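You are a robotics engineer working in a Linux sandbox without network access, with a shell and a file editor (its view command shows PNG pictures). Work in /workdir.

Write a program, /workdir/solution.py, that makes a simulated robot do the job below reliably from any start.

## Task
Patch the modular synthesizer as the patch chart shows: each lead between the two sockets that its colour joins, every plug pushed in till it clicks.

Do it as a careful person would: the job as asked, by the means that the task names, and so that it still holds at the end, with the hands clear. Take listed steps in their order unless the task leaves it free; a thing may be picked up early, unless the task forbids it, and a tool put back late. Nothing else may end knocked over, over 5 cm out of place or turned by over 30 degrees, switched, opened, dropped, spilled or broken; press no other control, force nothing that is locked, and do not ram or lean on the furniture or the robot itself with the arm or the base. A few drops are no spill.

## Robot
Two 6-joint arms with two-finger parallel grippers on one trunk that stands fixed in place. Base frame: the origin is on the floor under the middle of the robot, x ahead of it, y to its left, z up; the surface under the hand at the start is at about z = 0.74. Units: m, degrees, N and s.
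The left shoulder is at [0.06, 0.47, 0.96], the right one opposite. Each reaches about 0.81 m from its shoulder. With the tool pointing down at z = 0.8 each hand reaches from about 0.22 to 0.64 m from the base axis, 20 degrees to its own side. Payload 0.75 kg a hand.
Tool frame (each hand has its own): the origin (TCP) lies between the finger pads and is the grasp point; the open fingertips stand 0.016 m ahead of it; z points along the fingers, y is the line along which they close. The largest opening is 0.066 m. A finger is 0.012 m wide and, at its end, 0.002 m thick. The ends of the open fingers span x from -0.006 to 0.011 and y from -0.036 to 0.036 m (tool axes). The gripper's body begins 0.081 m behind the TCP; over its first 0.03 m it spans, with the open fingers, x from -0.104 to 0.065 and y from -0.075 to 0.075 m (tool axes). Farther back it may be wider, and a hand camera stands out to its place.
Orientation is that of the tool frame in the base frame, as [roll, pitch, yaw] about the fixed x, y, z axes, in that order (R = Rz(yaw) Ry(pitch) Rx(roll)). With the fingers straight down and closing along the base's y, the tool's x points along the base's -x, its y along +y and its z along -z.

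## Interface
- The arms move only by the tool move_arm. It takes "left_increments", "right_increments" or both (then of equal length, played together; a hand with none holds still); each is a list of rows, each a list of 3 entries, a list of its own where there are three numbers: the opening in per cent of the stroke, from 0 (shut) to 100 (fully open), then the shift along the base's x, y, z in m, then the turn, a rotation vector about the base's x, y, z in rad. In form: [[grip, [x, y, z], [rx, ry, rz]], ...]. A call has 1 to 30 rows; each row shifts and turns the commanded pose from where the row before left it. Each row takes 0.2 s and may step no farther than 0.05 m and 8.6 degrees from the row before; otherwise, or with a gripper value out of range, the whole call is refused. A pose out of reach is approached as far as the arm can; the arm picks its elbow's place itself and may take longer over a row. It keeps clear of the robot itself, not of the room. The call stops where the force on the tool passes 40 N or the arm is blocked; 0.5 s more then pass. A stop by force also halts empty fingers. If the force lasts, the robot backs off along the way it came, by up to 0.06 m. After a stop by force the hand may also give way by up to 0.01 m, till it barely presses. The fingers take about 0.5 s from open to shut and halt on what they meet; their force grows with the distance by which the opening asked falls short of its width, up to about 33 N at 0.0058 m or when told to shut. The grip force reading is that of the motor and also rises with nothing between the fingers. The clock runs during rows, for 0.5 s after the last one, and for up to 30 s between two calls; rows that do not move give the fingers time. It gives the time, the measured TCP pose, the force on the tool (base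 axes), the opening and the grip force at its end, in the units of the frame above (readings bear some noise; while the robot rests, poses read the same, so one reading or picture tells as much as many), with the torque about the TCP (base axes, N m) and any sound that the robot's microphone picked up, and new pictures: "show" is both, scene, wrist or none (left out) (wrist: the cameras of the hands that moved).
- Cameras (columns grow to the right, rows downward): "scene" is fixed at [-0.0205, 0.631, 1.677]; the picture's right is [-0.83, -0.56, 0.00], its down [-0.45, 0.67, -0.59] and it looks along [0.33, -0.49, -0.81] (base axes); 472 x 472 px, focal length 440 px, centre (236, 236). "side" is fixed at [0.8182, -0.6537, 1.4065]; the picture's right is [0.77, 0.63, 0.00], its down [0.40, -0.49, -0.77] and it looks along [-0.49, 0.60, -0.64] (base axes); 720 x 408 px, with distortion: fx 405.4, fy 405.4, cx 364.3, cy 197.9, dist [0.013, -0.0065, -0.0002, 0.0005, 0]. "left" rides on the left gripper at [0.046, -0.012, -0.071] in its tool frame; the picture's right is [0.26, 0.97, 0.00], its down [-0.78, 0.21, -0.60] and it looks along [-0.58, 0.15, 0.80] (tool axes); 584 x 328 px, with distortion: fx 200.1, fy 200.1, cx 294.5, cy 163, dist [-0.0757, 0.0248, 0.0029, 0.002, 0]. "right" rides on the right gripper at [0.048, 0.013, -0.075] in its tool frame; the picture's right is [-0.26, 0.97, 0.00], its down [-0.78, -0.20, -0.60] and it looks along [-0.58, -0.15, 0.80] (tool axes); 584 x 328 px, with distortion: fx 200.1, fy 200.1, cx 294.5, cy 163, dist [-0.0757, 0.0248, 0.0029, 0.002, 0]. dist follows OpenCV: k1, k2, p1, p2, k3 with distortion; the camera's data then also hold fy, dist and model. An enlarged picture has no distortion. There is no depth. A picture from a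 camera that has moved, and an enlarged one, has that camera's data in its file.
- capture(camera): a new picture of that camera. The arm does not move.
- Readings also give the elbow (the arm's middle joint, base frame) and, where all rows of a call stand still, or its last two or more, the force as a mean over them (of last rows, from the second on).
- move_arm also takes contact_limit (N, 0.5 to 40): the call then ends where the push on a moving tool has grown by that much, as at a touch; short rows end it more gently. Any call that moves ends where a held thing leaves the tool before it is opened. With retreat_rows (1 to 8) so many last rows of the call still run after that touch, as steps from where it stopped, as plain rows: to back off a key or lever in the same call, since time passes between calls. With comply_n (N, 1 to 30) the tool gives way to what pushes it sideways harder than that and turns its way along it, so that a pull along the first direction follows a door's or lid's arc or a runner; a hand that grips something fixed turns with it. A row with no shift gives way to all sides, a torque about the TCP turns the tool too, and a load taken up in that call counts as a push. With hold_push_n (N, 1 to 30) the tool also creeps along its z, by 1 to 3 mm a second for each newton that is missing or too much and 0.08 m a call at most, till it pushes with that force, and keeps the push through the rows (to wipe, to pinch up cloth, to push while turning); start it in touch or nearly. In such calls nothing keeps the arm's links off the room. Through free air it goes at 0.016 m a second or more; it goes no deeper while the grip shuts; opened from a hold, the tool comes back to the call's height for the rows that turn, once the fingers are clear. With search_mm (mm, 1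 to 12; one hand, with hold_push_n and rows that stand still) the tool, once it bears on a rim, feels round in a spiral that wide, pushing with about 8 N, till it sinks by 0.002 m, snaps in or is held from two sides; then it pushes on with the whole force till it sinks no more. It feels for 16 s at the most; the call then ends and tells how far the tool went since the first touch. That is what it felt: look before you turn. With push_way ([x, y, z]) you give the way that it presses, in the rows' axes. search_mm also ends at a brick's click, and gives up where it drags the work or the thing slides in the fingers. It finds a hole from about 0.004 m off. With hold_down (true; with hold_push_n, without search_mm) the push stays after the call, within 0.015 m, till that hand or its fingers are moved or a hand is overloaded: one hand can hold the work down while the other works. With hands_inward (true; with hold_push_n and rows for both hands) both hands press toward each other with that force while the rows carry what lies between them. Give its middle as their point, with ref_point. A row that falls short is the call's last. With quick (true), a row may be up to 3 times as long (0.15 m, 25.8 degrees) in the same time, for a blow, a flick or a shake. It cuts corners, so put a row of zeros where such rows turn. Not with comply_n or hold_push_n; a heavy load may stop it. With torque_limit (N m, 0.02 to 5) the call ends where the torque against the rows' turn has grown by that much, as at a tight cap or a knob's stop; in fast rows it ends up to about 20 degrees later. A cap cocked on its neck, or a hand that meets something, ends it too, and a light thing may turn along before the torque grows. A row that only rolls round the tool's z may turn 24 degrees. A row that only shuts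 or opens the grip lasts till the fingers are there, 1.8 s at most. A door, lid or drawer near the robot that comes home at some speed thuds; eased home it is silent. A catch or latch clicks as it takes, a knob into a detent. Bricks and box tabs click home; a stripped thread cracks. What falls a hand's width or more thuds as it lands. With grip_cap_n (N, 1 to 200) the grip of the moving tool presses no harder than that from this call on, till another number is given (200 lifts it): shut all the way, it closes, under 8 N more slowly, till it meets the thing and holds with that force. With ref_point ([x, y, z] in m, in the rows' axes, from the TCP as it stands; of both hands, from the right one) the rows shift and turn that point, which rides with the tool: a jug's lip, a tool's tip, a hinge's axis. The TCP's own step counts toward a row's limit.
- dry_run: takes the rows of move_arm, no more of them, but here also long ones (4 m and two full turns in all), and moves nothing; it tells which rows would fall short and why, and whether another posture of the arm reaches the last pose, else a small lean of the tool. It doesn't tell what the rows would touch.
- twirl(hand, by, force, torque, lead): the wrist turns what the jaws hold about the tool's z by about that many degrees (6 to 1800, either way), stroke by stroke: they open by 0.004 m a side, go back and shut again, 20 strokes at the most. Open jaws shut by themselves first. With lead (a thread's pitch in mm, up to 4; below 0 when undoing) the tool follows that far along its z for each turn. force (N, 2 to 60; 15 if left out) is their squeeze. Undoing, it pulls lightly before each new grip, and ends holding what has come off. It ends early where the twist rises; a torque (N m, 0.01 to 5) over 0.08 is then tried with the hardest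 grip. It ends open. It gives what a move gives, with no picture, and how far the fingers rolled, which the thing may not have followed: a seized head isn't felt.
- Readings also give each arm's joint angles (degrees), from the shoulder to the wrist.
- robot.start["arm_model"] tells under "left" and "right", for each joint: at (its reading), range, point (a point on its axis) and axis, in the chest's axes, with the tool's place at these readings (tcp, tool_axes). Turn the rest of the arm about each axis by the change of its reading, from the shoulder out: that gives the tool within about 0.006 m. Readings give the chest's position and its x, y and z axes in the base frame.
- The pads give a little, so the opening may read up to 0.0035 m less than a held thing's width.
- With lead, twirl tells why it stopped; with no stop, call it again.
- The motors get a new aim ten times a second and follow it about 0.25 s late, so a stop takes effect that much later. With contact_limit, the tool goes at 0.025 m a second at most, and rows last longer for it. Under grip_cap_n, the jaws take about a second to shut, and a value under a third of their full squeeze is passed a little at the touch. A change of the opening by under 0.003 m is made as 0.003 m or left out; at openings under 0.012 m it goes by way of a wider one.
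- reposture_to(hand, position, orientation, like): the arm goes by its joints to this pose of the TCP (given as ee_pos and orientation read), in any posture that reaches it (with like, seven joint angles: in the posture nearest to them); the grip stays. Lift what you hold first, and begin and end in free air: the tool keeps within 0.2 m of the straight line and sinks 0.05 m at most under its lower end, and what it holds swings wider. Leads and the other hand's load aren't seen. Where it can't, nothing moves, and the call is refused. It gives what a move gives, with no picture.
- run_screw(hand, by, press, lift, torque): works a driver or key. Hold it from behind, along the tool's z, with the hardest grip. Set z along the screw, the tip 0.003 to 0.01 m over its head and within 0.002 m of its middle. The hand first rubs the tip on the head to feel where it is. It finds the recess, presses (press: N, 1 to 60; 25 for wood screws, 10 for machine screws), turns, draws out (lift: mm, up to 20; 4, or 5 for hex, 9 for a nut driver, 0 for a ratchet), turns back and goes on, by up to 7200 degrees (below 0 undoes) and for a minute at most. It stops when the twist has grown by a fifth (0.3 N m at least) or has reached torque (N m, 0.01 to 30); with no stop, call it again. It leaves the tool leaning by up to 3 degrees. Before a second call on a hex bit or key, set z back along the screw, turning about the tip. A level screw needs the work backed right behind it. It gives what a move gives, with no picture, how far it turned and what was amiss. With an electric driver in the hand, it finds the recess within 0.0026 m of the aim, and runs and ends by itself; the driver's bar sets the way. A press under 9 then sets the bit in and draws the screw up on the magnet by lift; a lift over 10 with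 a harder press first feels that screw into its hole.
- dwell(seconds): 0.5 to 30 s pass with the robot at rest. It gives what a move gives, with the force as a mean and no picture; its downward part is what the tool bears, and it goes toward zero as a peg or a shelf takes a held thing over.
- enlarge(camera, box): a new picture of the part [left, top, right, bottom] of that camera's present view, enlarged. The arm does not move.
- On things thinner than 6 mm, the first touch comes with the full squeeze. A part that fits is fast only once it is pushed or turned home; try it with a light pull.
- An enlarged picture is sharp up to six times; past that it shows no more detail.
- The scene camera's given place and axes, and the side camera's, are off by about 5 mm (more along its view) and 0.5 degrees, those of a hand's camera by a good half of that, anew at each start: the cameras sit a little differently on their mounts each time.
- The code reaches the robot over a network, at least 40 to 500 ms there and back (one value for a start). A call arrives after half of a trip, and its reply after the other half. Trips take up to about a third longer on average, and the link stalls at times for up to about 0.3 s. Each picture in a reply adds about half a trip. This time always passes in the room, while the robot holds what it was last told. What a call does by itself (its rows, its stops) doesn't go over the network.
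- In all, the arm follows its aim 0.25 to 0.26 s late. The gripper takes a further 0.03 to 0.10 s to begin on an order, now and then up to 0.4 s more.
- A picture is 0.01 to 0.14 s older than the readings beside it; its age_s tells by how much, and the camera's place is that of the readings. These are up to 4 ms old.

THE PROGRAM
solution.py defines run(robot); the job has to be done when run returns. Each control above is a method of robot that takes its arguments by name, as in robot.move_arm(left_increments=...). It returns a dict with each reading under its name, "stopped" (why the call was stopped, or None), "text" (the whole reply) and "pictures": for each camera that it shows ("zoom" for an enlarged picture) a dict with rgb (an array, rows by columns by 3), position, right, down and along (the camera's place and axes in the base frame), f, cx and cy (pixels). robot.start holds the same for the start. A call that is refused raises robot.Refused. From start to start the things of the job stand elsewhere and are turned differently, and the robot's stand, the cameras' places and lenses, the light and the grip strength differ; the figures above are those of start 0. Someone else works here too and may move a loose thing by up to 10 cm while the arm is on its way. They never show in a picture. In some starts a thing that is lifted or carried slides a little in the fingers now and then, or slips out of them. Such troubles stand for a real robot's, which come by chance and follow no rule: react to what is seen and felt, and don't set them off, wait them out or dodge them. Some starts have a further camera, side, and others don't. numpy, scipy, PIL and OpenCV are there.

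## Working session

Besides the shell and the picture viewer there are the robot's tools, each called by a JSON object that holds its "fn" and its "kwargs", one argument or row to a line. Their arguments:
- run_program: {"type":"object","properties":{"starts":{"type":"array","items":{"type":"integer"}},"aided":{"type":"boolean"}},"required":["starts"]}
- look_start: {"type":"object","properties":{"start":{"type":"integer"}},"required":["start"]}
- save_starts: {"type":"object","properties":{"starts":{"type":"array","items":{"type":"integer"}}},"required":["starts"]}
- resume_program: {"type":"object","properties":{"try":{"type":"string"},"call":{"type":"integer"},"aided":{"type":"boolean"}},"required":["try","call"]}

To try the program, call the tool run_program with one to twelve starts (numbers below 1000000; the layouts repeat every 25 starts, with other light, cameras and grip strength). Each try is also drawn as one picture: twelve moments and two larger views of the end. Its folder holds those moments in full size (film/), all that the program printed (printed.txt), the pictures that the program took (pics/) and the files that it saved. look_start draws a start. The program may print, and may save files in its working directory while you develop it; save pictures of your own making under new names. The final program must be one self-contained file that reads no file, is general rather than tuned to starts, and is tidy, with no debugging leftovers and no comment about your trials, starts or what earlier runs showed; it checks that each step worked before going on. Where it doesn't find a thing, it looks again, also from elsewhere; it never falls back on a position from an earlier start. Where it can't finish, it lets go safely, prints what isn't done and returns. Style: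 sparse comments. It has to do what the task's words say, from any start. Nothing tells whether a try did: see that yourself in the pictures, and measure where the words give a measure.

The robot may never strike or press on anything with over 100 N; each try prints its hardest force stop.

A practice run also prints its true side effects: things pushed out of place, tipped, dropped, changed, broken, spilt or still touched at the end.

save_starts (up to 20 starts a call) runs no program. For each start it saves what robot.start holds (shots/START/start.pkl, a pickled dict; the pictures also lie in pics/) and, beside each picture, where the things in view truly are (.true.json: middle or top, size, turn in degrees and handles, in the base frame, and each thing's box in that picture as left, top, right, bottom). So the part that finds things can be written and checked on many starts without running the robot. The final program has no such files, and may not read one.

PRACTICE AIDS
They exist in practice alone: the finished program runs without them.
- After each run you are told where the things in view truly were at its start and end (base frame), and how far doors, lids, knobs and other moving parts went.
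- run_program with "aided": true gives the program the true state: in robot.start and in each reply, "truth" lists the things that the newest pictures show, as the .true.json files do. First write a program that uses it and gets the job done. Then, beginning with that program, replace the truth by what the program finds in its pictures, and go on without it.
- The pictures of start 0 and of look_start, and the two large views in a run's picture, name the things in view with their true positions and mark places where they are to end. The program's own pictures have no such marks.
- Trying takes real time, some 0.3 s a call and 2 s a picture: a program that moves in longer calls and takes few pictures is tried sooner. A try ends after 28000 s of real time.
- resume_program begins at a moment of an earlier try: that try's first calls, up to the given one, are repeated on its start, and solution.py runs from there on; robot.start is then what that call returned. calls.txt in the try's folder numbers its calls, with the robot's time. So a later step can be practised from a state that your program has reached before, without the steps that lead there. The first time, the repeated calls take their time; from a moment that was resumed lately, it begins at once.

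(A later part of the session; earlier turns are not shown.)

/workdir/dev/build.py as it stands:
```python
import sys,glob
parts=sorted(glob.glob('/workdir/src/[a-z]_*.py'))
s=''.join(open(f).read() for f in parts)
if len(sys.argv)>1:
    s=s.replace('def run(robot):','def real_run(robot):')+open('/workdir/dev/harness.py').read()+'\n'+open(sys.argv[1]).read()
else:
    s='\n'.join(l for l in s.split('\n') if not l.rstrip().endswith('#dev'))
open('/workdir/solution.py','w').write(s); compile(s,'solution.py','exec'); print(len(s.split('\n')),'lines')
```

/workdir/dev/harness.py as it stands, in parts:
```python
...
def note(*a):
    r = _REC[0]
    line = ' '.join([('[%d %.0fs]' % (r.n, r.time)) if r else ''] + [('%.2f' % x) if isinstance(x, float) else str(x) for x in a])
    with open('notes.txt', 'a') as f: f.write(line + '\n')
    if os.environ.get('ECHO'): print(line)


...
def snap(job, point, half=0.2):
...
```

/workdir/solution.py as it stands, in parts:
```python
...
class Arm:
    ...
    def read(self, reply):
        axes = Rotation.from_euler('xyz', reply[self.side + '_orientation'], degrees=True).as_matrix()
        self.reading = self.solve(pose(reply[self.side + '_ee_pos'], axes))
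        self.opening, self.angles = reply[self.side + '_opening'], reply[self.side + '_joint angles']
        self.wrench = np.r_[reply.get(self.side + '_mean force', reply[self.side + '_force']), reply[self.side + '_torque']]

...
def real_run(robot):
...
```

```bash
cd /workdir; cat src/c_panel.py src/d_plug.py
```

```text
# ---------------------------------------------------------------- the panel

SOCKETS = {(column, row): np.array([0.023 - 0.046 * row, 0.132 - 0.066 * column, 0])
           for column in range(5) for row in range(3) if (column, row) not in ((0, 2), (3, 2))}
RINGS = np.array(list(SOCKETS.values()))
KNOBS = np.array([[0.064, 0.132 - 0.066 * column, 0] for column in range(5)])
CASE_LOW, CASE_HIGH = np.array([-0.11, -0.178, -0.07]), np.array([0.11, 0.178, 0.001])
FEET = np.array([[x, y, -0.061] for x in (-0.085, 0.085) for y in (-0.155, 0.155)])
FACE, PANEL_HEIGHT, RING_RADIUS = np.array([0.1, 0.165]), 0.061, 0.0086


def ring_map(image, step):
    """How much each place of a rectified picture looks like a socket's white ring."""
    reach = int(0.0125 / step)
    radius = np.hypot(*np.mgrid[-reach:reach + 1, -reach:reach + 1]) * step
    ring = np.clip((0.0083 - radius) / step + 0.5, 0, 1) * np.clip((radius - 0.0035) / step + 0.5, 0, 1)
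    disc = (radius < 0.0118).astype(np.float32)
    ring = blur(ring, 0.0008 / step)
    ring = (ring - (ring * disc).sum() / disc.sum()) * disc
    white = image.min(2).astype(np.float32)
    spread = cv2.filter2D(white * white, -1, disc) - cv2.filter2D(white, -1, disc) ** 2 / disc.sum()
    return cv2.filter2D(white, -1, ring / np.sqrt((ring * ring).sum())) / np.sqrt(over(spread) + 64 * disc.sum())


def find_rings(view, plane, half, step=0.001, least=0.6):
    image, grid = view.rectify(plane, half, step)
    score = ring_map(image, step)
    peaks = (score == ndimage.maximum_filter(score, int(0.009 / step))) & (score > least)
    found = []
    for i, j in np.argwhere(peaks[1:-1, 1:-1]) + 1:
        fine = [(a - c) / min(a - 2 * b + c, -1e-6) / 2 for a, b, c in (score[i - 1:i + 2, j], score[i, j - 1:j + 2])]
        found.append(grid[i, j] + step * np.r_[fine, 0])
    return np.reshape(found, (-1, 3))


def centre_ring(view, ring, plug):
    """Moves a ring's pose onto its outline in the picture; also gives the share of the outline that was seen."""
    white, radius = blur(view.rgb.min(2), 0.7), RING_RADIUS
    turn = np.linspace(0, 2 * np.pi, 60, endpoint=False)
    way = vec(np.cos(turn), np.sin(turn), 0)
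    for reach in (0.004, 0.002, 0.001):
        across = np.linspace(-reach, reach, 33)
        points = apply(ring, way[:, None] * (radius + across)[:, None])
        values = sample(white, view.project(points))
        fall = over(-np.gradient(values, axis=1))
        share = over(fall - 0.4 * fall.max(1, keepdims=True)) * (abs(across - across[fall.argmax(1), None]) < 0.0008) + 1e-9
        edge = share @ across / share.sum(1)
        weight = np.clip((values[:, :16].max(1) - values[:, 17:].min(1)) / 60, 0, 1) * ~hidden(view, points[:, 16], plug)
        fit = least_squares(lambda x: np.r_[weight * (x[2] + way[:, :2] @ x[:2] - edge), radius + x[2] - RING_RADIUS] / 0.0002,
                            np.zeros(3), loss='cauchy', x_scale=0.001)
        ring, radius = ring @ pose(np.r_[fit.x[:2], 0]), radius + fit.x[2]
    return ring, (weight * (abs(fit.fun[:-1]) < 1)).mean() * (abs(radius - RING_RADIUS) < 0.0006)


def match_rings(view, panel):
    """Tells which ring is which socket, however far off the guess of the panel is."""
    found = find_rings(view, panel, (0.26, 0.34))
    if len(found) < 3:
        return None
    seen, model = found[:, :2] @ [1, 1j], RINGS[:, :2] @ [1, 1j]
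    i, j = np.nonzero(np.triu(abs(seen[:, None] - seen) < 0.17, 1))
    k, m = np.nonzero(abs(abs(model[:, None] - model) - 0.09) < 0.05)
    gain = ((seen[i] - seen[j])[:, None] / (model[k] - model[m])).ravel()
    shift = np.repeat(seen[i], len(k)) - gain * np.tile(model[k], len(i))
    sane = (abs(np.log(abs(gain))) < 0.22) & (abs(np.angle(gain)) < 1)
    if not sane.any():
        return None
    gain, shift = gain[sane, None], shift[sane, None]
    gaps = abs((gain * model + shift)[..., None] - seen)

    def redness(y):
        spots = gain * (np.linspace(-0.085, 0.045, 9) + 1j * y) + shift
        return np.median(chroma(sample(view.rgb, view.project(apply(panel, vec(spots.real, spots.imag, 0))))).real, 1)

    brown = np.clip(np.maximum(redness(0.02), redness(-0.02)) - np.maximum(redness(0.066), redness(-0.066)), -0.5, 0.5)
    best = (np.exp(-(gaps.min(2) / 0.008) ** 2).sum(1) + 4 * brown - 8 * abs(shift[:, 0])).argmax()
    good = gaps[best].min(1) < 0.012
    return RINGS[good], view.project(apply(panel, found[gaps[best].argmin(1)[good]]))


def sight_panel(view, panel, least=6):
    """The camera's pose in the panel's frame with a weight for its errors, or None."""
    match = match_rings(view, panel)
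    if match is None:
        return None
    rings, pixels = match
    camera = inv(panel) @ view.pose
    for tolerance in (0.007, 0.003, 0.0012, None):
        if len(rings) < (4 if tolerance else least):
            return None
        fit = least_squares(lambda x: np.r_[np.nan_to_num(view.project(rings, camera @ nudge(x)) - pixels).ravel() / 0.2,
                                            x * 3], np.zeros(6), loss='soft_l1', x_scale=0.01)
        camera = camera @ nudge(fit.x)
        if tolerance:
            panel = view.pose @ inv(camera)
            found = find_rings(view, panel, (0.08, 0.17))
            if not len(found):
                return None
            gaps = norm(RINGS[:, None] - found)
            good = gaps.min(1) < tolerance
            rings, pixels = RINGS[good], view.project(apply(panel, found[gaps.argmin(1)[good]]))
    doubt = np.linalg.inv(fit.jac.T @ fit.jac) + np.diag(np.repeat([0.0005, 0.12 * DEG], 3) ** 2)
    return camera, np.linalg.inv(np.linalg.cholesky(doubt))


def lettering(view, panel, reach=0.0):
    """The fine white print on the panel and so far around it, in steps of a millimetre and with even contrast."""
    image, grid = view.rectify(panel, FACE + reach - 1e-9, 0.001)
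    white = np.log(blur(image.min(2), 0.55) + 30)
    detail = (white - blur(white, 1.25)) * (blur(view.shows(apply(panel, grid)), 2) > 0.97)
    return detail / (np.sqrt(blur(detail ** 2, 6)) + 0.03)


def match_face(view, panel, face, reach=0.13, swing=30):
    """The panel's pose at which a picture agrees best with its known lettering, and how much better than at any other."""
    image = lettering(view, panel, reach)
    size = image.shape[::-1]
    turned = (cv2.warpAffine(image, cv2.getRotationMatrix2D(np.divide(size, 2), -turn, 1), size)
              for turn in range(-swing, swing + 1))
    scores = over(np.array([cv2.matchTemplate(each, face, cv2.TM_CCORR) for each in turned])) + 1e-6
    peak = ndimage.maximum_filter(scores.max(0), 21) == scores.max()
    turn, x, y = ndimage.center_of_mass(over(scores - 0.7 * scores.max()) * peak)
    return (panel @ rz((turn - swing) * DEG) @ pose([0.001 * x - reach, 0.001 * y - reach, 0]),
            scores.max() / scores[:, ~peak].max(initial=1e-6))


def finger_edges(view, opening):
    """The fingers' outline as a list of (start, end, ray through a measured point), in the tool's frame."""
    grey, mount = view.rgb.astype(np.float32).mean(2), view.pose
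    lines = [(side * (a + opening / 2 * Y), side * (b + opening / 2 * Y)) for side in np.array([[1, 1, 1], [1, -1, 1]])
             for a, b in zip(FINGER_OUTLINE, FINGER_OUTLINE[1:])]
    ends = np.repeat(lines, 10, 0)
    points = ends[:, 0] + np.tile(np.linspace(0.15, 0.85, 10), len(lines))[:, None] * (ends[:, 1] - ends[:, 0])
    way = unit(view.project(ends[:, 1]) - view.project(ends[:, 0]))
    outward = way[:, ::-1] * [1, -1] * np.sign(ends[:, 0, 1:2])
    across = np.linspace(-3.5, 3.5, 29)

    def profiles(pixels):
        return sample(grey, pixels[..., None, :] + across[:, None] * outward[:, None])

    def cost(shifts):
        values = profiles(view.project(points - shifts[:, None]))
        return -np.clip(values[..., 16:22].mean(-1) - values[..., 7:13].mean(-1), -40, 70).mean(1)

    shift, contrast = minimise(cost, np.zeros(3), np.full(3, 0.009), rounds=8)
    pixels = view.project(points - shift)
    values = profiles(pixels)
    slope = np.gradient(ndimage.gaussian_filter1d(values, 2, 1), axis=1)
    weight = over(slope - 0.4 * slope.max(1, keepdims=True)) + 1e-9
    rays = view.rays(pixels + outward * (weight @ across / weight.sum(1))[:, None]) @ mount[:3, :3]
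    good = values[:, -4] - values[:, 3] > 40
    return (ends[good], rays[good]) if contrast < -25 else None


class Calibration:
    """Joint offsets, camera mounts and the panel's pose, fitted to all sightings together."""

    def __init__(self, arms, panel):
        self.arms, self.sightings, self.edges = arms, [], []
        self.values = self.guess = np.r_[np.zeros(24), place(panel), np.arctan2(panel[1, 0], panel[0, 0])]

    def unpack(self, values):
        parts = {arm.side: (part[:6], arm.given_mount @ nudge(part[6:]))
                 for arm, part in zip(self.arms, values[:24].reshape(2, 12))}
        return parts, pose(values[24:27]) @ rz(values[27])

    def misfit(self, values):
        parts, panel = self.unpack(values)
        out = [values[:24] / np.tile(np.repeat([3 * DEG, 3 * DEG, 0.003, 0.35 * DEG], 3), 2),
               (values - self.guess)[24:] / [0.1, 0.1, 0.015, 1]]
        for arm, reading, camera, weight in self.sightings:
            offset, mount = parts[arm.side]
            out.append(weight @ between(panel @ camera, arm.forward(reading + offset) @ mount))
        for arm, ends, rays in self.edges:
            mount = parts[arm.side][1]
            normals = unit(np.cross(ends[:, 0] - place(mount), ends[:, 1] - place(mount)))
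            out.append(dot(normals, rays @ mount[:3, :3].T) / 0.003)
        return np.concatenate(out)

    def solve(self):
        fit = least_squares(self.misfit, self.values, loss='soft_l1', f_scale=2, x_scale=0.01, ftol=1e-6)
        self.values = fit.x
        parts, panel = self.unpack(fit.x)
        for arm in self.arms:
            arm.offset, arm.mount = parts[arm.side]
        return panel


# ---------------------------------------------------------------- the chart
# Its pose has the origin in the middle of the lower edge, x up the sheet and z out of it.

CHART_LEAN, CHART_HALF_WIDTH, CHART_HEIGHT = 60 * DEG, 0.21, 0.297
CHART_DOTS = np.vstack([RINGS, KNOBS]) * 1.165 + [0.134, 0, 0]
# Each dot, then four places on the bare paper around it.
CHART_SPOTS = (CHART_DOTS[:, None] + 0.017 * vec([0, 0.75, 0.75, -0.3, -0.3], [0, 0.75, -0.75, 1, -1], 0)).reshape(-1, 3)
INKS = {'red': (0.84, 0.25, 0.24), 'yellow': (0.97, 0.87, 0.3), 'blue': (0.27, 0.42, 0.88), 'green': (0.36, 0.72, 0.38),
        'orange': (0.97, 0.57, 0.25), None: (0.42, 0.4, 0.37)}


def find_chart(view, table):
    scale = view.f[0] / norm([0.8, 0, table + 0.1] - place(view.pose))
    white = np.log(blur(view.rgb.min(2), 0.004 * scale) + 20)

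    def chart(x):
        return pose(vec(x[..., 0], x[..., 1], table)) @ rz(x[..., 2]) @ ry(-CHART_LEAN - x[..., 3])

    def cost(x, most):
        values = sample(white, view.project(apply(chart(x), CHART_SPOTS))).reshape(len(x), -1, 5)
        paper = np.sort(values[..., 1:], -1)[..., 1]
        return -(np.clip(paper - values[..., 0], -0.3, most) * (paper > np.log(90))).mean(1)

    best, contrast = minimise(lambda x: cost(x, 0.5), [0.72, 0, 0, 0], [0.24, 0.33, 0.6, 0.01], first=40000, size=900)
    note('chart contrast', contrast) #dev
    return chart(minimise(lambda x: cost(x, 3), best, [0.01, 0.01, 0.05, 0.01])[0]) if contrast < -0.27 else None


def read_chart(view, chart):
    """The colour of each socket that shows one clearly."""
    scale = view.f[0] / norm(place(chart) - place(view.pose))
    colours = sample(blur(view.rgb, 0.0018 * scale), view.project(apply(chart, CHART_SPOTS))).reshape(-1, 5, 3)[:len(RINGS)]
    paper = np.median(colours[:, 1:], 1)
    gaps = norm((colours[:, 0] / (paper + 1))[:, None] - list(INKS.values()))
    names = [list(INKS)[i] for i in gaps.argmin(1)]
    return {key: name for key, name, gap, white in zip(SOCKETS, names, gaps.min(1), paper.min(1))
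            if name and gap < 0.3 and white > 80}


# ---------------------------------------------------------------- plugs
# A plug's pose has its origin in the middle of the barrel and z toward the tip of the pin.

BARREL_RADIUS, BARREL_END, PIN_RADIUS, TIP, BOOT_END = 0.00725, 0.018, 0.003175, 0.048, -0.0285
PIN_LENGTH = TIP - BARREL_END
# A lead's length between its plugs, how far apart they may be held, and its thickness.
CORD, LEASH, CABLE_WIDTH = 0.45, 0.34, 0.0035
HANGING = CORD + TIP - BOOT_END
PLUG_BALLS = np.array([[0, 0, z, BARREL_RADIUS if z < BARREL_END else PIN_RADIUS]
                       for z in (-0.022, -0.011, 0, 0.011, 0.024, 0.034, 0.045)])
RUN_WEIGHTS = np.array([1, 1, 0.5, 0.4, 0.7, 0.7, 0.5, 0.5, 0.6])
WOOD = 0.42 + 0.67j
# Each colour's chroma, where it begins on the way there from the table's, and its least brightness unless fingers shade it.
COLOURS = {'red': (2.05 + 0.4j, 0.55, 35), 'orange': (1.55 + 1.4j, 0.5, 80), 'yellow': (0.55 + 1.95j, 0.45, 85),
           'green': (-1 + 1.1j, 0.42, 25), 'blue': (-0.75 - 0.95j, 0.68, 25)}


def boot(plug):
    return place(plug) + BOOT_END * axis(plug)


def ends(plug):
    return apply(plug, np.outer([BOOT_END, TIP], Z))


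def hidden(view, points, plug, margin=0.0012):
    """Which points lie behind the plug, as the camera sees them."""
    along = np.arange(-0.027, TIP - 0.002, 0.002)
    rod = apply(plug, np.outer(along, Z)) - place(view.pose)
    gaps = norm(np.cross(unit(points - place(view.pose))[..., None, :], rod))
    return (gaps < np.where(along < BARREL_END - 0.001, BARREL_RADIUS, PIN_RADIUS) + margin).any(-1)


def colour_cast(rgb):
    rgb = blur(rgb, 1)
    off = chroma(rgb[rgb.max(2) > 130]) - WOOD
    off = off[abs(off) < 0.4]
    return complex(np.median(off.real), np.median(off.imag)) if len(off) > 2000 else 0


def colour_map(view, colour, shaded=False):
    middle, begin, least = COLOURS[colour]
    rgb = blur(view.rgb, 0.7)
    way = (chroma(rgb) - view.cast - WOOD) / (middle - WOOD)
    aside = abs(way.imag) * abs(middle - WOOD) / (0.42 + 2.5 / (rgb.min(2) + 4))
    return (np.clip(0.5 + (way.real - begin) / 0.22, 0, 1) * np.clip(2.5 - 2 * aside, 0, 1)
            * np.clip(2 * rgb.max(2) / (12 if shaded else least) - 1.5, 0, 1)).astype(np.float32)


def coloured(view):
    return np.max([colour_map(view, colour) for colour in COLOURS], 0)


def outline(plugs, view, count, girth=1.0, pin_girth=None):
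    """Pixels along the barrel's outline in four runs, then, with pin_girth, five runs for pin and boot; and their normals."""
    middle, along = place(plugs)[..., None, :], axis(plugs)[..., None, :]
    sight = place(view.pose) - middle
    height = dot(sight, along)
    toward = sight - height[..., None] * along
    distance, toward, share = norm(toward), unit(toward), (np.arange(count) + 0.5) / count
    side = np.cross(along, toward)

    def run(z, radius, angle):
        z, radius, angle = (part[..., None] for part in np.broadcast_arrays(z, radius, angle, share)[:3])
        return middle + z * along + radius * (np.cos(angle) * toward + np.sin(angle) * side)

    def graze(radius):
        return np.arccos(np.minimum(radius / distance, 1))

    def flanks(back, front, thin, thick):
        return [run(back + t * (front - back), thin + t * (thick - thin), sign * graze(thick))
                for t, sign in ((share, 1), (1 - share, -1))]

    def rim(z, radius, seen, t):
        return run(z, radius, np.where(seen, graze(radius) + t * 2 * (np.pi - graze(radius)), graze(radius) * (1 - 2 * t)))

    radius = 0.0071 * girth
    runs = flanks(-0.017, 0.0175, radius, radius) + [rim(BARREL_END, radius, height > BARREL_END, share),
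                                                     rim(-0.0181, 0.93 * radius, height < -BARREL_END, 1 - share)]
    if pin_girth:
        radius, ball = 0.0031 * pin_girth, middle + (TIP - PIN_RADIUS) * along
        ahead = unit(np.cross(side, unit(place(view.pose) - ball)))
        turn = (share[:, None] - 0.5) * 2.4
        runs += flanks(0.026, 0.044, radius, radius) + flanks(-0.027, -0.021, 0.003, 0.0039)
        runs += [ball - 0.003 * (np.cos(turn) * ahead + np.sin(turn) * side)]
    pixels = view.project(np.stack(runs, -3))
    return pixels, unit(np.gradient(pixels, axis=-2))[..., ::-1] * [-1, 1]


def near(base, pivot=0.0):
    """Poses near base, from three shifts and two turns about a point on the plug's axis."""
    return lambda x: base @ pose(x[..., :3] + pivot * Z) @ rx(x[..., 3]) @ ry(x[..., 4]) @ pose(-pivot * Z)


def slipped(base, pivot):
    """Poses of a plug between the fingers; values of 3 stand for a large slip, values of 1 for the usual play."""
    return lambda x: near(base, pivot)(np.sinh(x[..., :5]) * [0.0009, 0.00018, 0.0016, 0.005, 0.09])


class PlugPicture:
    """Judges how well poses of a plug of one colour agree with a picture."""

    def __init__(self, view, colour, about, shaded):
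        self.view, self.shaded = view, shaded
        self.radius = view.f[0] * BARREL_RADIUS / max((inv(view.pose) @ np.r_[about, 1])[2], 0.03)
        self.colour = colour_map(view, colour, shaded)
        self.soft = blur(self.colour, max(0.2 * self.radius, 0.5))
        self.light = blur(view.rgb.max(2), max(0.08 * self.radius, 0.5))
        self.smooth = 16 * np.sqrt(blur(view.rgb, 0.8) + 6)

    def agreement(self, plugs):
        pixels, normals = outline(plugs, self.view, 6)
        reach = max(0.3 * self.radius, 1.2) * normals
        contrast = (sample(self.soft, pixels - reach) - sample(self.soft, pixels + reach)).mean(-1) @ [0.3, 0.3, 0.2, 0.2]
        spots = self.view.project(apply(plugs, np.outer([-0.011, 0, 0.011, -0.032, -0.036, 0.032, 0.036, -0.025, 0.025], Z)))
        colour, light = sample(self.colour, spots), np.log(sample(self.light, spots) + 20)
        tail = colour[..., 3:5].mean(-1) - colour[..., 5:7].mean(-1) + np.clip(light[..., 8] - light[..., 7], -1, 1)
        return contrast + 0.2 * colour[..., :3].mean(-1) + 0.1 * tail

    def crispness(self, plugs):
        """The share of the outline that lies on edges, of whatever colour."""
        pixels, normals = outline(plugs, self.view, 5, 1, 1)
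        step = max(0.14 * self.radius, 1.2)
        samples = [sample(self.smooth, pixels + k * step * normals) for k in (-2.5, -1, 1, 2.5)]
        inner, edge, outer = norm(np.diff(samples, axis=0))
        return (over(edge - np.maximum(inner, outer) / 2) / (edge + 12)).mean(-1) @ RUN_WEIGHTS / RUN_WEIGHTS.sum()

    def score(self, plugs):
        if not self.shaded:
            return self.agreement(plugs)
        # Seen end on, any bright patch would fit.
        end_on = over(abs(dot(unit(place(plugs) - place(self.view.pose)), axis(plugs))) - 0.9)
        return self.agreement(plugs) + 2 * (self.crispness(plugs) - 0.25) - 5 * end_on

    def contour(self, plug, girths=(0, 0)):
        return map(np.nan_to_num, outline(plug, self.view, 12, 1 + girths[0], 1 + girths[1]))

    def edges(self, plug, girths, width):
        """The edges nearest to the outline, with their normals and weights."""
        pixels, normals = self.contour(plug, girths)
        across = np.linspace(-1, 1, 41) * max(width * self.radius, 2.5)
        line = pixels[..., None, :] + across[:, None] * normals[..., None, :]
        slope = norm(np.gradient(sample(self.smooth, line), across, axis=2))
        peak = (slope * np.exp(-1.5 * (across / across[-1]) ** 2)).argmax(2)[..., None]
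        top = np.take_along_axis(slope, peak, 2)
        share = over(slope - 0.5 * top) * (abs(across - across[peak]) < 2.5) + 1e-9
        colour = sample(self.colour, line)
        weight = np.clip(top[..., 0] / 5 - 0.4, 0, 1) * ((line > 2) & (line < self.view.size - 3)).all((2, 3))
        weight[:4] *= np.clip(2 * (colour[:4, :, :8].mean(2) - colour[:4, :, -4:].mean(2)), 0.4 * self.shaded, 1)
        weight[4:] *= 1 - colour[4:].max(2)
        return pixels + normals * (share @ across / share.sum(2))[..., None], normals, weight * RUN_WEIGHTS[:, None]


def fit_plug(view, colour, model, spread, shaded=False):
    """The best of the model's poses for five values within about spread, and a score that is 1 or more if sure."""
    picture, spread = PlugPicture(view, colour, place(model(np.zeros(5))), shaded), np.array(spread, float)
    values = minimise(lambda x: 0.1 * ((x / spread) ** 2).sum(-1) - picture.score(model(x)), np.zeros(5), spread, rounds=16)[0]
    # The barrel is faceted, so its width as seen is an unknown as well.
    values, doubt = np.r_[values, 0, 0], np.r_[spread / 2, 0.03, 0.03]
    for width in (0.5, 0.35, 0.2, 0.15)[shaded:]:
        found, normals, weight = picture.edges(model(values), values[5:], width)

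        def misfit(x):
            gaps = dot(next(picture.contour(model(x), x[5:])) - found, normals) / (0.3 + 0.06 * width * picture.radius)
            return np.r_[x / doubt, (0.5 * weight * np.sign(gaps) * np.sqrt(np.log1p(gaps ** 2))).ravel()]

        values = least_squares(misfit, values, x_scale=np.minimum(doubt, 0.05), max_nfev=12).x
    return model(values), float(picture.score(model(values)))


def cable_on(view, ring, plug):
    """The way across a cable that lies on a ring, and its distance from the ring's middle; None if there is none."""
    step = 0.0005
    steps = vec(*np.mgrid[-0.016:0.016:step, -0.016:0.016:step], 0).reshape(-1, 3)
    steps = steps[(norm(steps) < 0.016) & ~hidden(view, place(ring) + steps, plug, 0.0018)]
    pixels, band = view.project(place(ring) + steps), abs(norm(steps) - 0.0062) < 0.0016
    for colour in COLOURS:
        cable = sample(colour_map(view, colour), pixels) > 0.5
        if (cable & band).sum() > 15:
            across, along = np.c_[np.linalg.eigh(np.cov(steps[cable, :2].T))[1].T, np.zeros(2)]
            counts = np.bincount((steps[cable] @ along / 0.002 + 8).astype(int))
            slant = abs(unit(np.cross(along, place(ring) - place(view.pose))) @ across)
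            width, offset = np.median(counts[counts > 2]) * step ** 2 / 0.002 * slant, steps[cable].mean(0) @ across
            note('cable', colour, width * 1000, offset * 1000) #dev
            # One that arches high over the ring is nearer to the camera and looks thicker.
            if width < 1.12 * CABLE_WIDTH and abs(offset) < 0.008:
                return (across, offset) if offset > 0 else (-across, -offset)
    return None


def barrels(view, colour, height):
    """Rays to the patches of a colour that are too thick to be cable, the thickest first."""
    thick = ndimage.distance_transform_edt(cv2.morphologyEx(
        (colour_map(view, colour) > 0.35).astype(np.uint8), cv2.MORPH_CLOSE, np.ones((3, 3))))
    thick = blur(thick, 1.5)
    peaks = np.argwhere((thick == ndimage.maximum_filter(thick, 7)) & (thick > 1.2))
    if not len(peaks):
        return []
    rays = view.rays(peaks[:, ::-1])
    reach = (height - place(view.pose)[2]) / np.minimum(rays[:, 2], -0.05)
    ratio = thick[tuple(peaks.T)] * reach * (rays @ axis(view.pose)) / view.f[0] / BARREL_RADIUS
    return [rays[i] for i in np.argsort(-ratio) if 0.5 < ratio[i] < 2.5]
```

```bash
cd /workdir; cat > dev/unused.py <<'E'
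import ast,re,sys
s=open('/workdir/solution.py').read(); t=ast.parse(s)
names=set()
for n in ast.walk(t):
    if isinstance(n,(ast.FunctionDef,ast.ClassDef)): names.add(n.name)
    if isinstance(n,ast.Name) and isinstance(n.ctx,ast.Store): names.add(n.id)
    if isinstance(n,ast.Attribute) and isinstance(n.ctx,ast.Store): names.add(n.attr)
    if isinstance(n,ast.alias): names.add(n.asname or n.name)
    if isinstance(n,ast.arg): names.add(n.arg)
for k in sorted(names):
    if len(re.findall(r'\b'+re.escape(k)+r'\b',s))<2: print('once:',k)
for f in ast.walk(t):
    if isinstance(f,ast.FunctionDef):
        st={n.id for n in ast.walk(f) if isinstance(n,ast.Name) and isinstance(n.ctx,ast.Store)}|{a.arg for a in f.args.args}
        ld={n.id for n in ast.walk(f) if isinstance(n,ast.Name) and isinstance(n.ctx,ast.Load)}
        if st-ld-{'_','self'}: print(f.name,'unused',st-ld-{'_','self'})
L=[len(l) for l in s.split('\n')]
print(len(L),max(L),sum(l>120 for l in L),sum(l>130 for l in L))
print([w for w in ('note(','snap(','checkpoint','#dev','truth') if w in s])
E
python3 dev/build.py; python3 dev/unused.py; cat dev/harness.py
```

```text
1931 lines
plan_carry unused {'value'}
unhook unused {'value'}
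put_down unused {'value'}
1931 136 49 7
[]


# ======== development harness ========
import pickle, time, traceback, os
np.set_printoptions(precision=2, suppress=True, linewidth=220)


def _pack(reply):
    out = dict(reply)
    out['pictures'] = {k: dict(p, rgb=cv2.imencode('.png', np.ascontiguousarray(p['rgb']))[1]) for k, p in reply.get('pictures', {}).items()}
    return out


class Recorder:
    def __init__(self, robot):
        self.inner, self.start, self.Refused, self.n, self.time = robot, robot.start, robot.Refused, globals().get('FIRST', 0), 0
        self.file = open('log.pkl', 'wb'); pickle.dump(dict(_pack(robot.start), first=self.n), self.file)
        self.last = robot.start

    def __getattr__(self, name):
        def call(**k):
            r = getattr(self.inner, name)(**k); self.n += 1
            pickle.dump((name, k, _pack(r)), self.file); self.file.flush()
            self.time = r.get('time', self.time); self.last = r
            x = [l for l in r['text'].split('\n') if not l.startswith(('left_', 'right_', 'chest', 'time', 'left joints', 'right joints', 'truth'))]
            if x and name == 'move_arm': note('#', r['stopped'], [l[:400] for l in x])
            return r
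        return call


_REC = [None]
def note(*a):
    r = _REC[0]
    line = ' '.join([('[%d %.0fs]' % (r.n, r.time)) if r else ''] + [('%.2f' % x) if isinstance(x, float) else str(x) for x in a])
    with open('notes.txt', 'a') as f: f.write(line + '\n')
    if os.environ.get('ECHO'): print(line)


def checkpoint(job):
    if not hasattr(job.robot, 'file'): return
    r = job.robot; job.robot = None
    pickle.dump({k: v for k, v in job.__dict__.items()} if False else _plain(job), open('state_%d.pkl' % r.n, 'wb')); job.robot = r
    note('checkpoint')


def _plain(x, memo=None):
    memo = {} if memo is None else memo
    if id(x) in memo: return memo[id(x)]
    if type(x).__module__ == Rig.__module__:
        out = memo[id(x)] = {'__class__': type(x).__name__}
        out.update({k: _plain(v, memo) for k, v in x.__dict__.items() if k != 'rgb'}); return out
    if isinstance(x, list): return [_plain(v, memo) for v in x]
    if isinstance(x, dict): return {k: _plain(v, memo) for k, v in x.items()}
    return x


def _rich(x, memo):
    if id(x) in memo: return memo[id(x)]
    if isinstance(x, dict) and '__class__' in x:
        out = memo[id(x)] = object.__new__(globals()[x['__class__']])
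        out.__dict__.update({k: _rich(v, memo) for k, v in x.items() if k != '__class__'}); return out
    if isinstance(x, list): return [_rich(v, memo) for v in x]
    if isinstance(x, dict): return {k: _rich(v, memo) for k, v in x.items()}
    return x


def restore(path, robot):
    job = _rich(pickle.load(open(path, 'rb')), {}); job.robot = robot
    return job


def snap(job, point, half=0.2):
    if not hasattr(job.robot, 'file'): return
    """Outside pictures for the developer."""
    for cam in (['side'] if 'side' in _CAMS else ['scene']):
        v = View(_CAMS[cam], camera_pose(_CAMS[cam])); u = v.project(np.array([point]))[0]; r = v.f[0] * half / norm(point - place(v.pose))
        box = np.r_[np.clip(u - r, 0, v.size - 10), np.clip(u + r, 10, v.size)].astype(int).tolist()
        p = job.robot.enlarge(camera=cam, box=box)['pictures']['zoom']
        cv2.imwrite('snap_%03d_%s.jpg' % (job.robot.n, cam), p['rgb'][..., ::-1])


_CAMS = {}
def run(robot):
    _REC[0] = rec = robot if type(robot).__name__ in ('Replay', 'Sim') else Recorder(robot)
    _CAMS.update(robot.start['pictures'] if 'CAMS' not in globals() else CAMS)
    try:
        experiment(rec)
    except Exception:
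        note(traceback.format_exc()); print(traceback.format_exc().split('\n')[-2])
```

```bash
cd /workdir; cat > dev/x14.py <<'E'
MOST_TIME = 2000
def experiment(robot):
    real_run(robot); print('time',robot.time); note('DONE')
    p=robot.capture(camera='side' if 'side' in _CAMS else 'scene')
E
python3 dev/build.py dev/x14.py
```

```text
2067 lines
```

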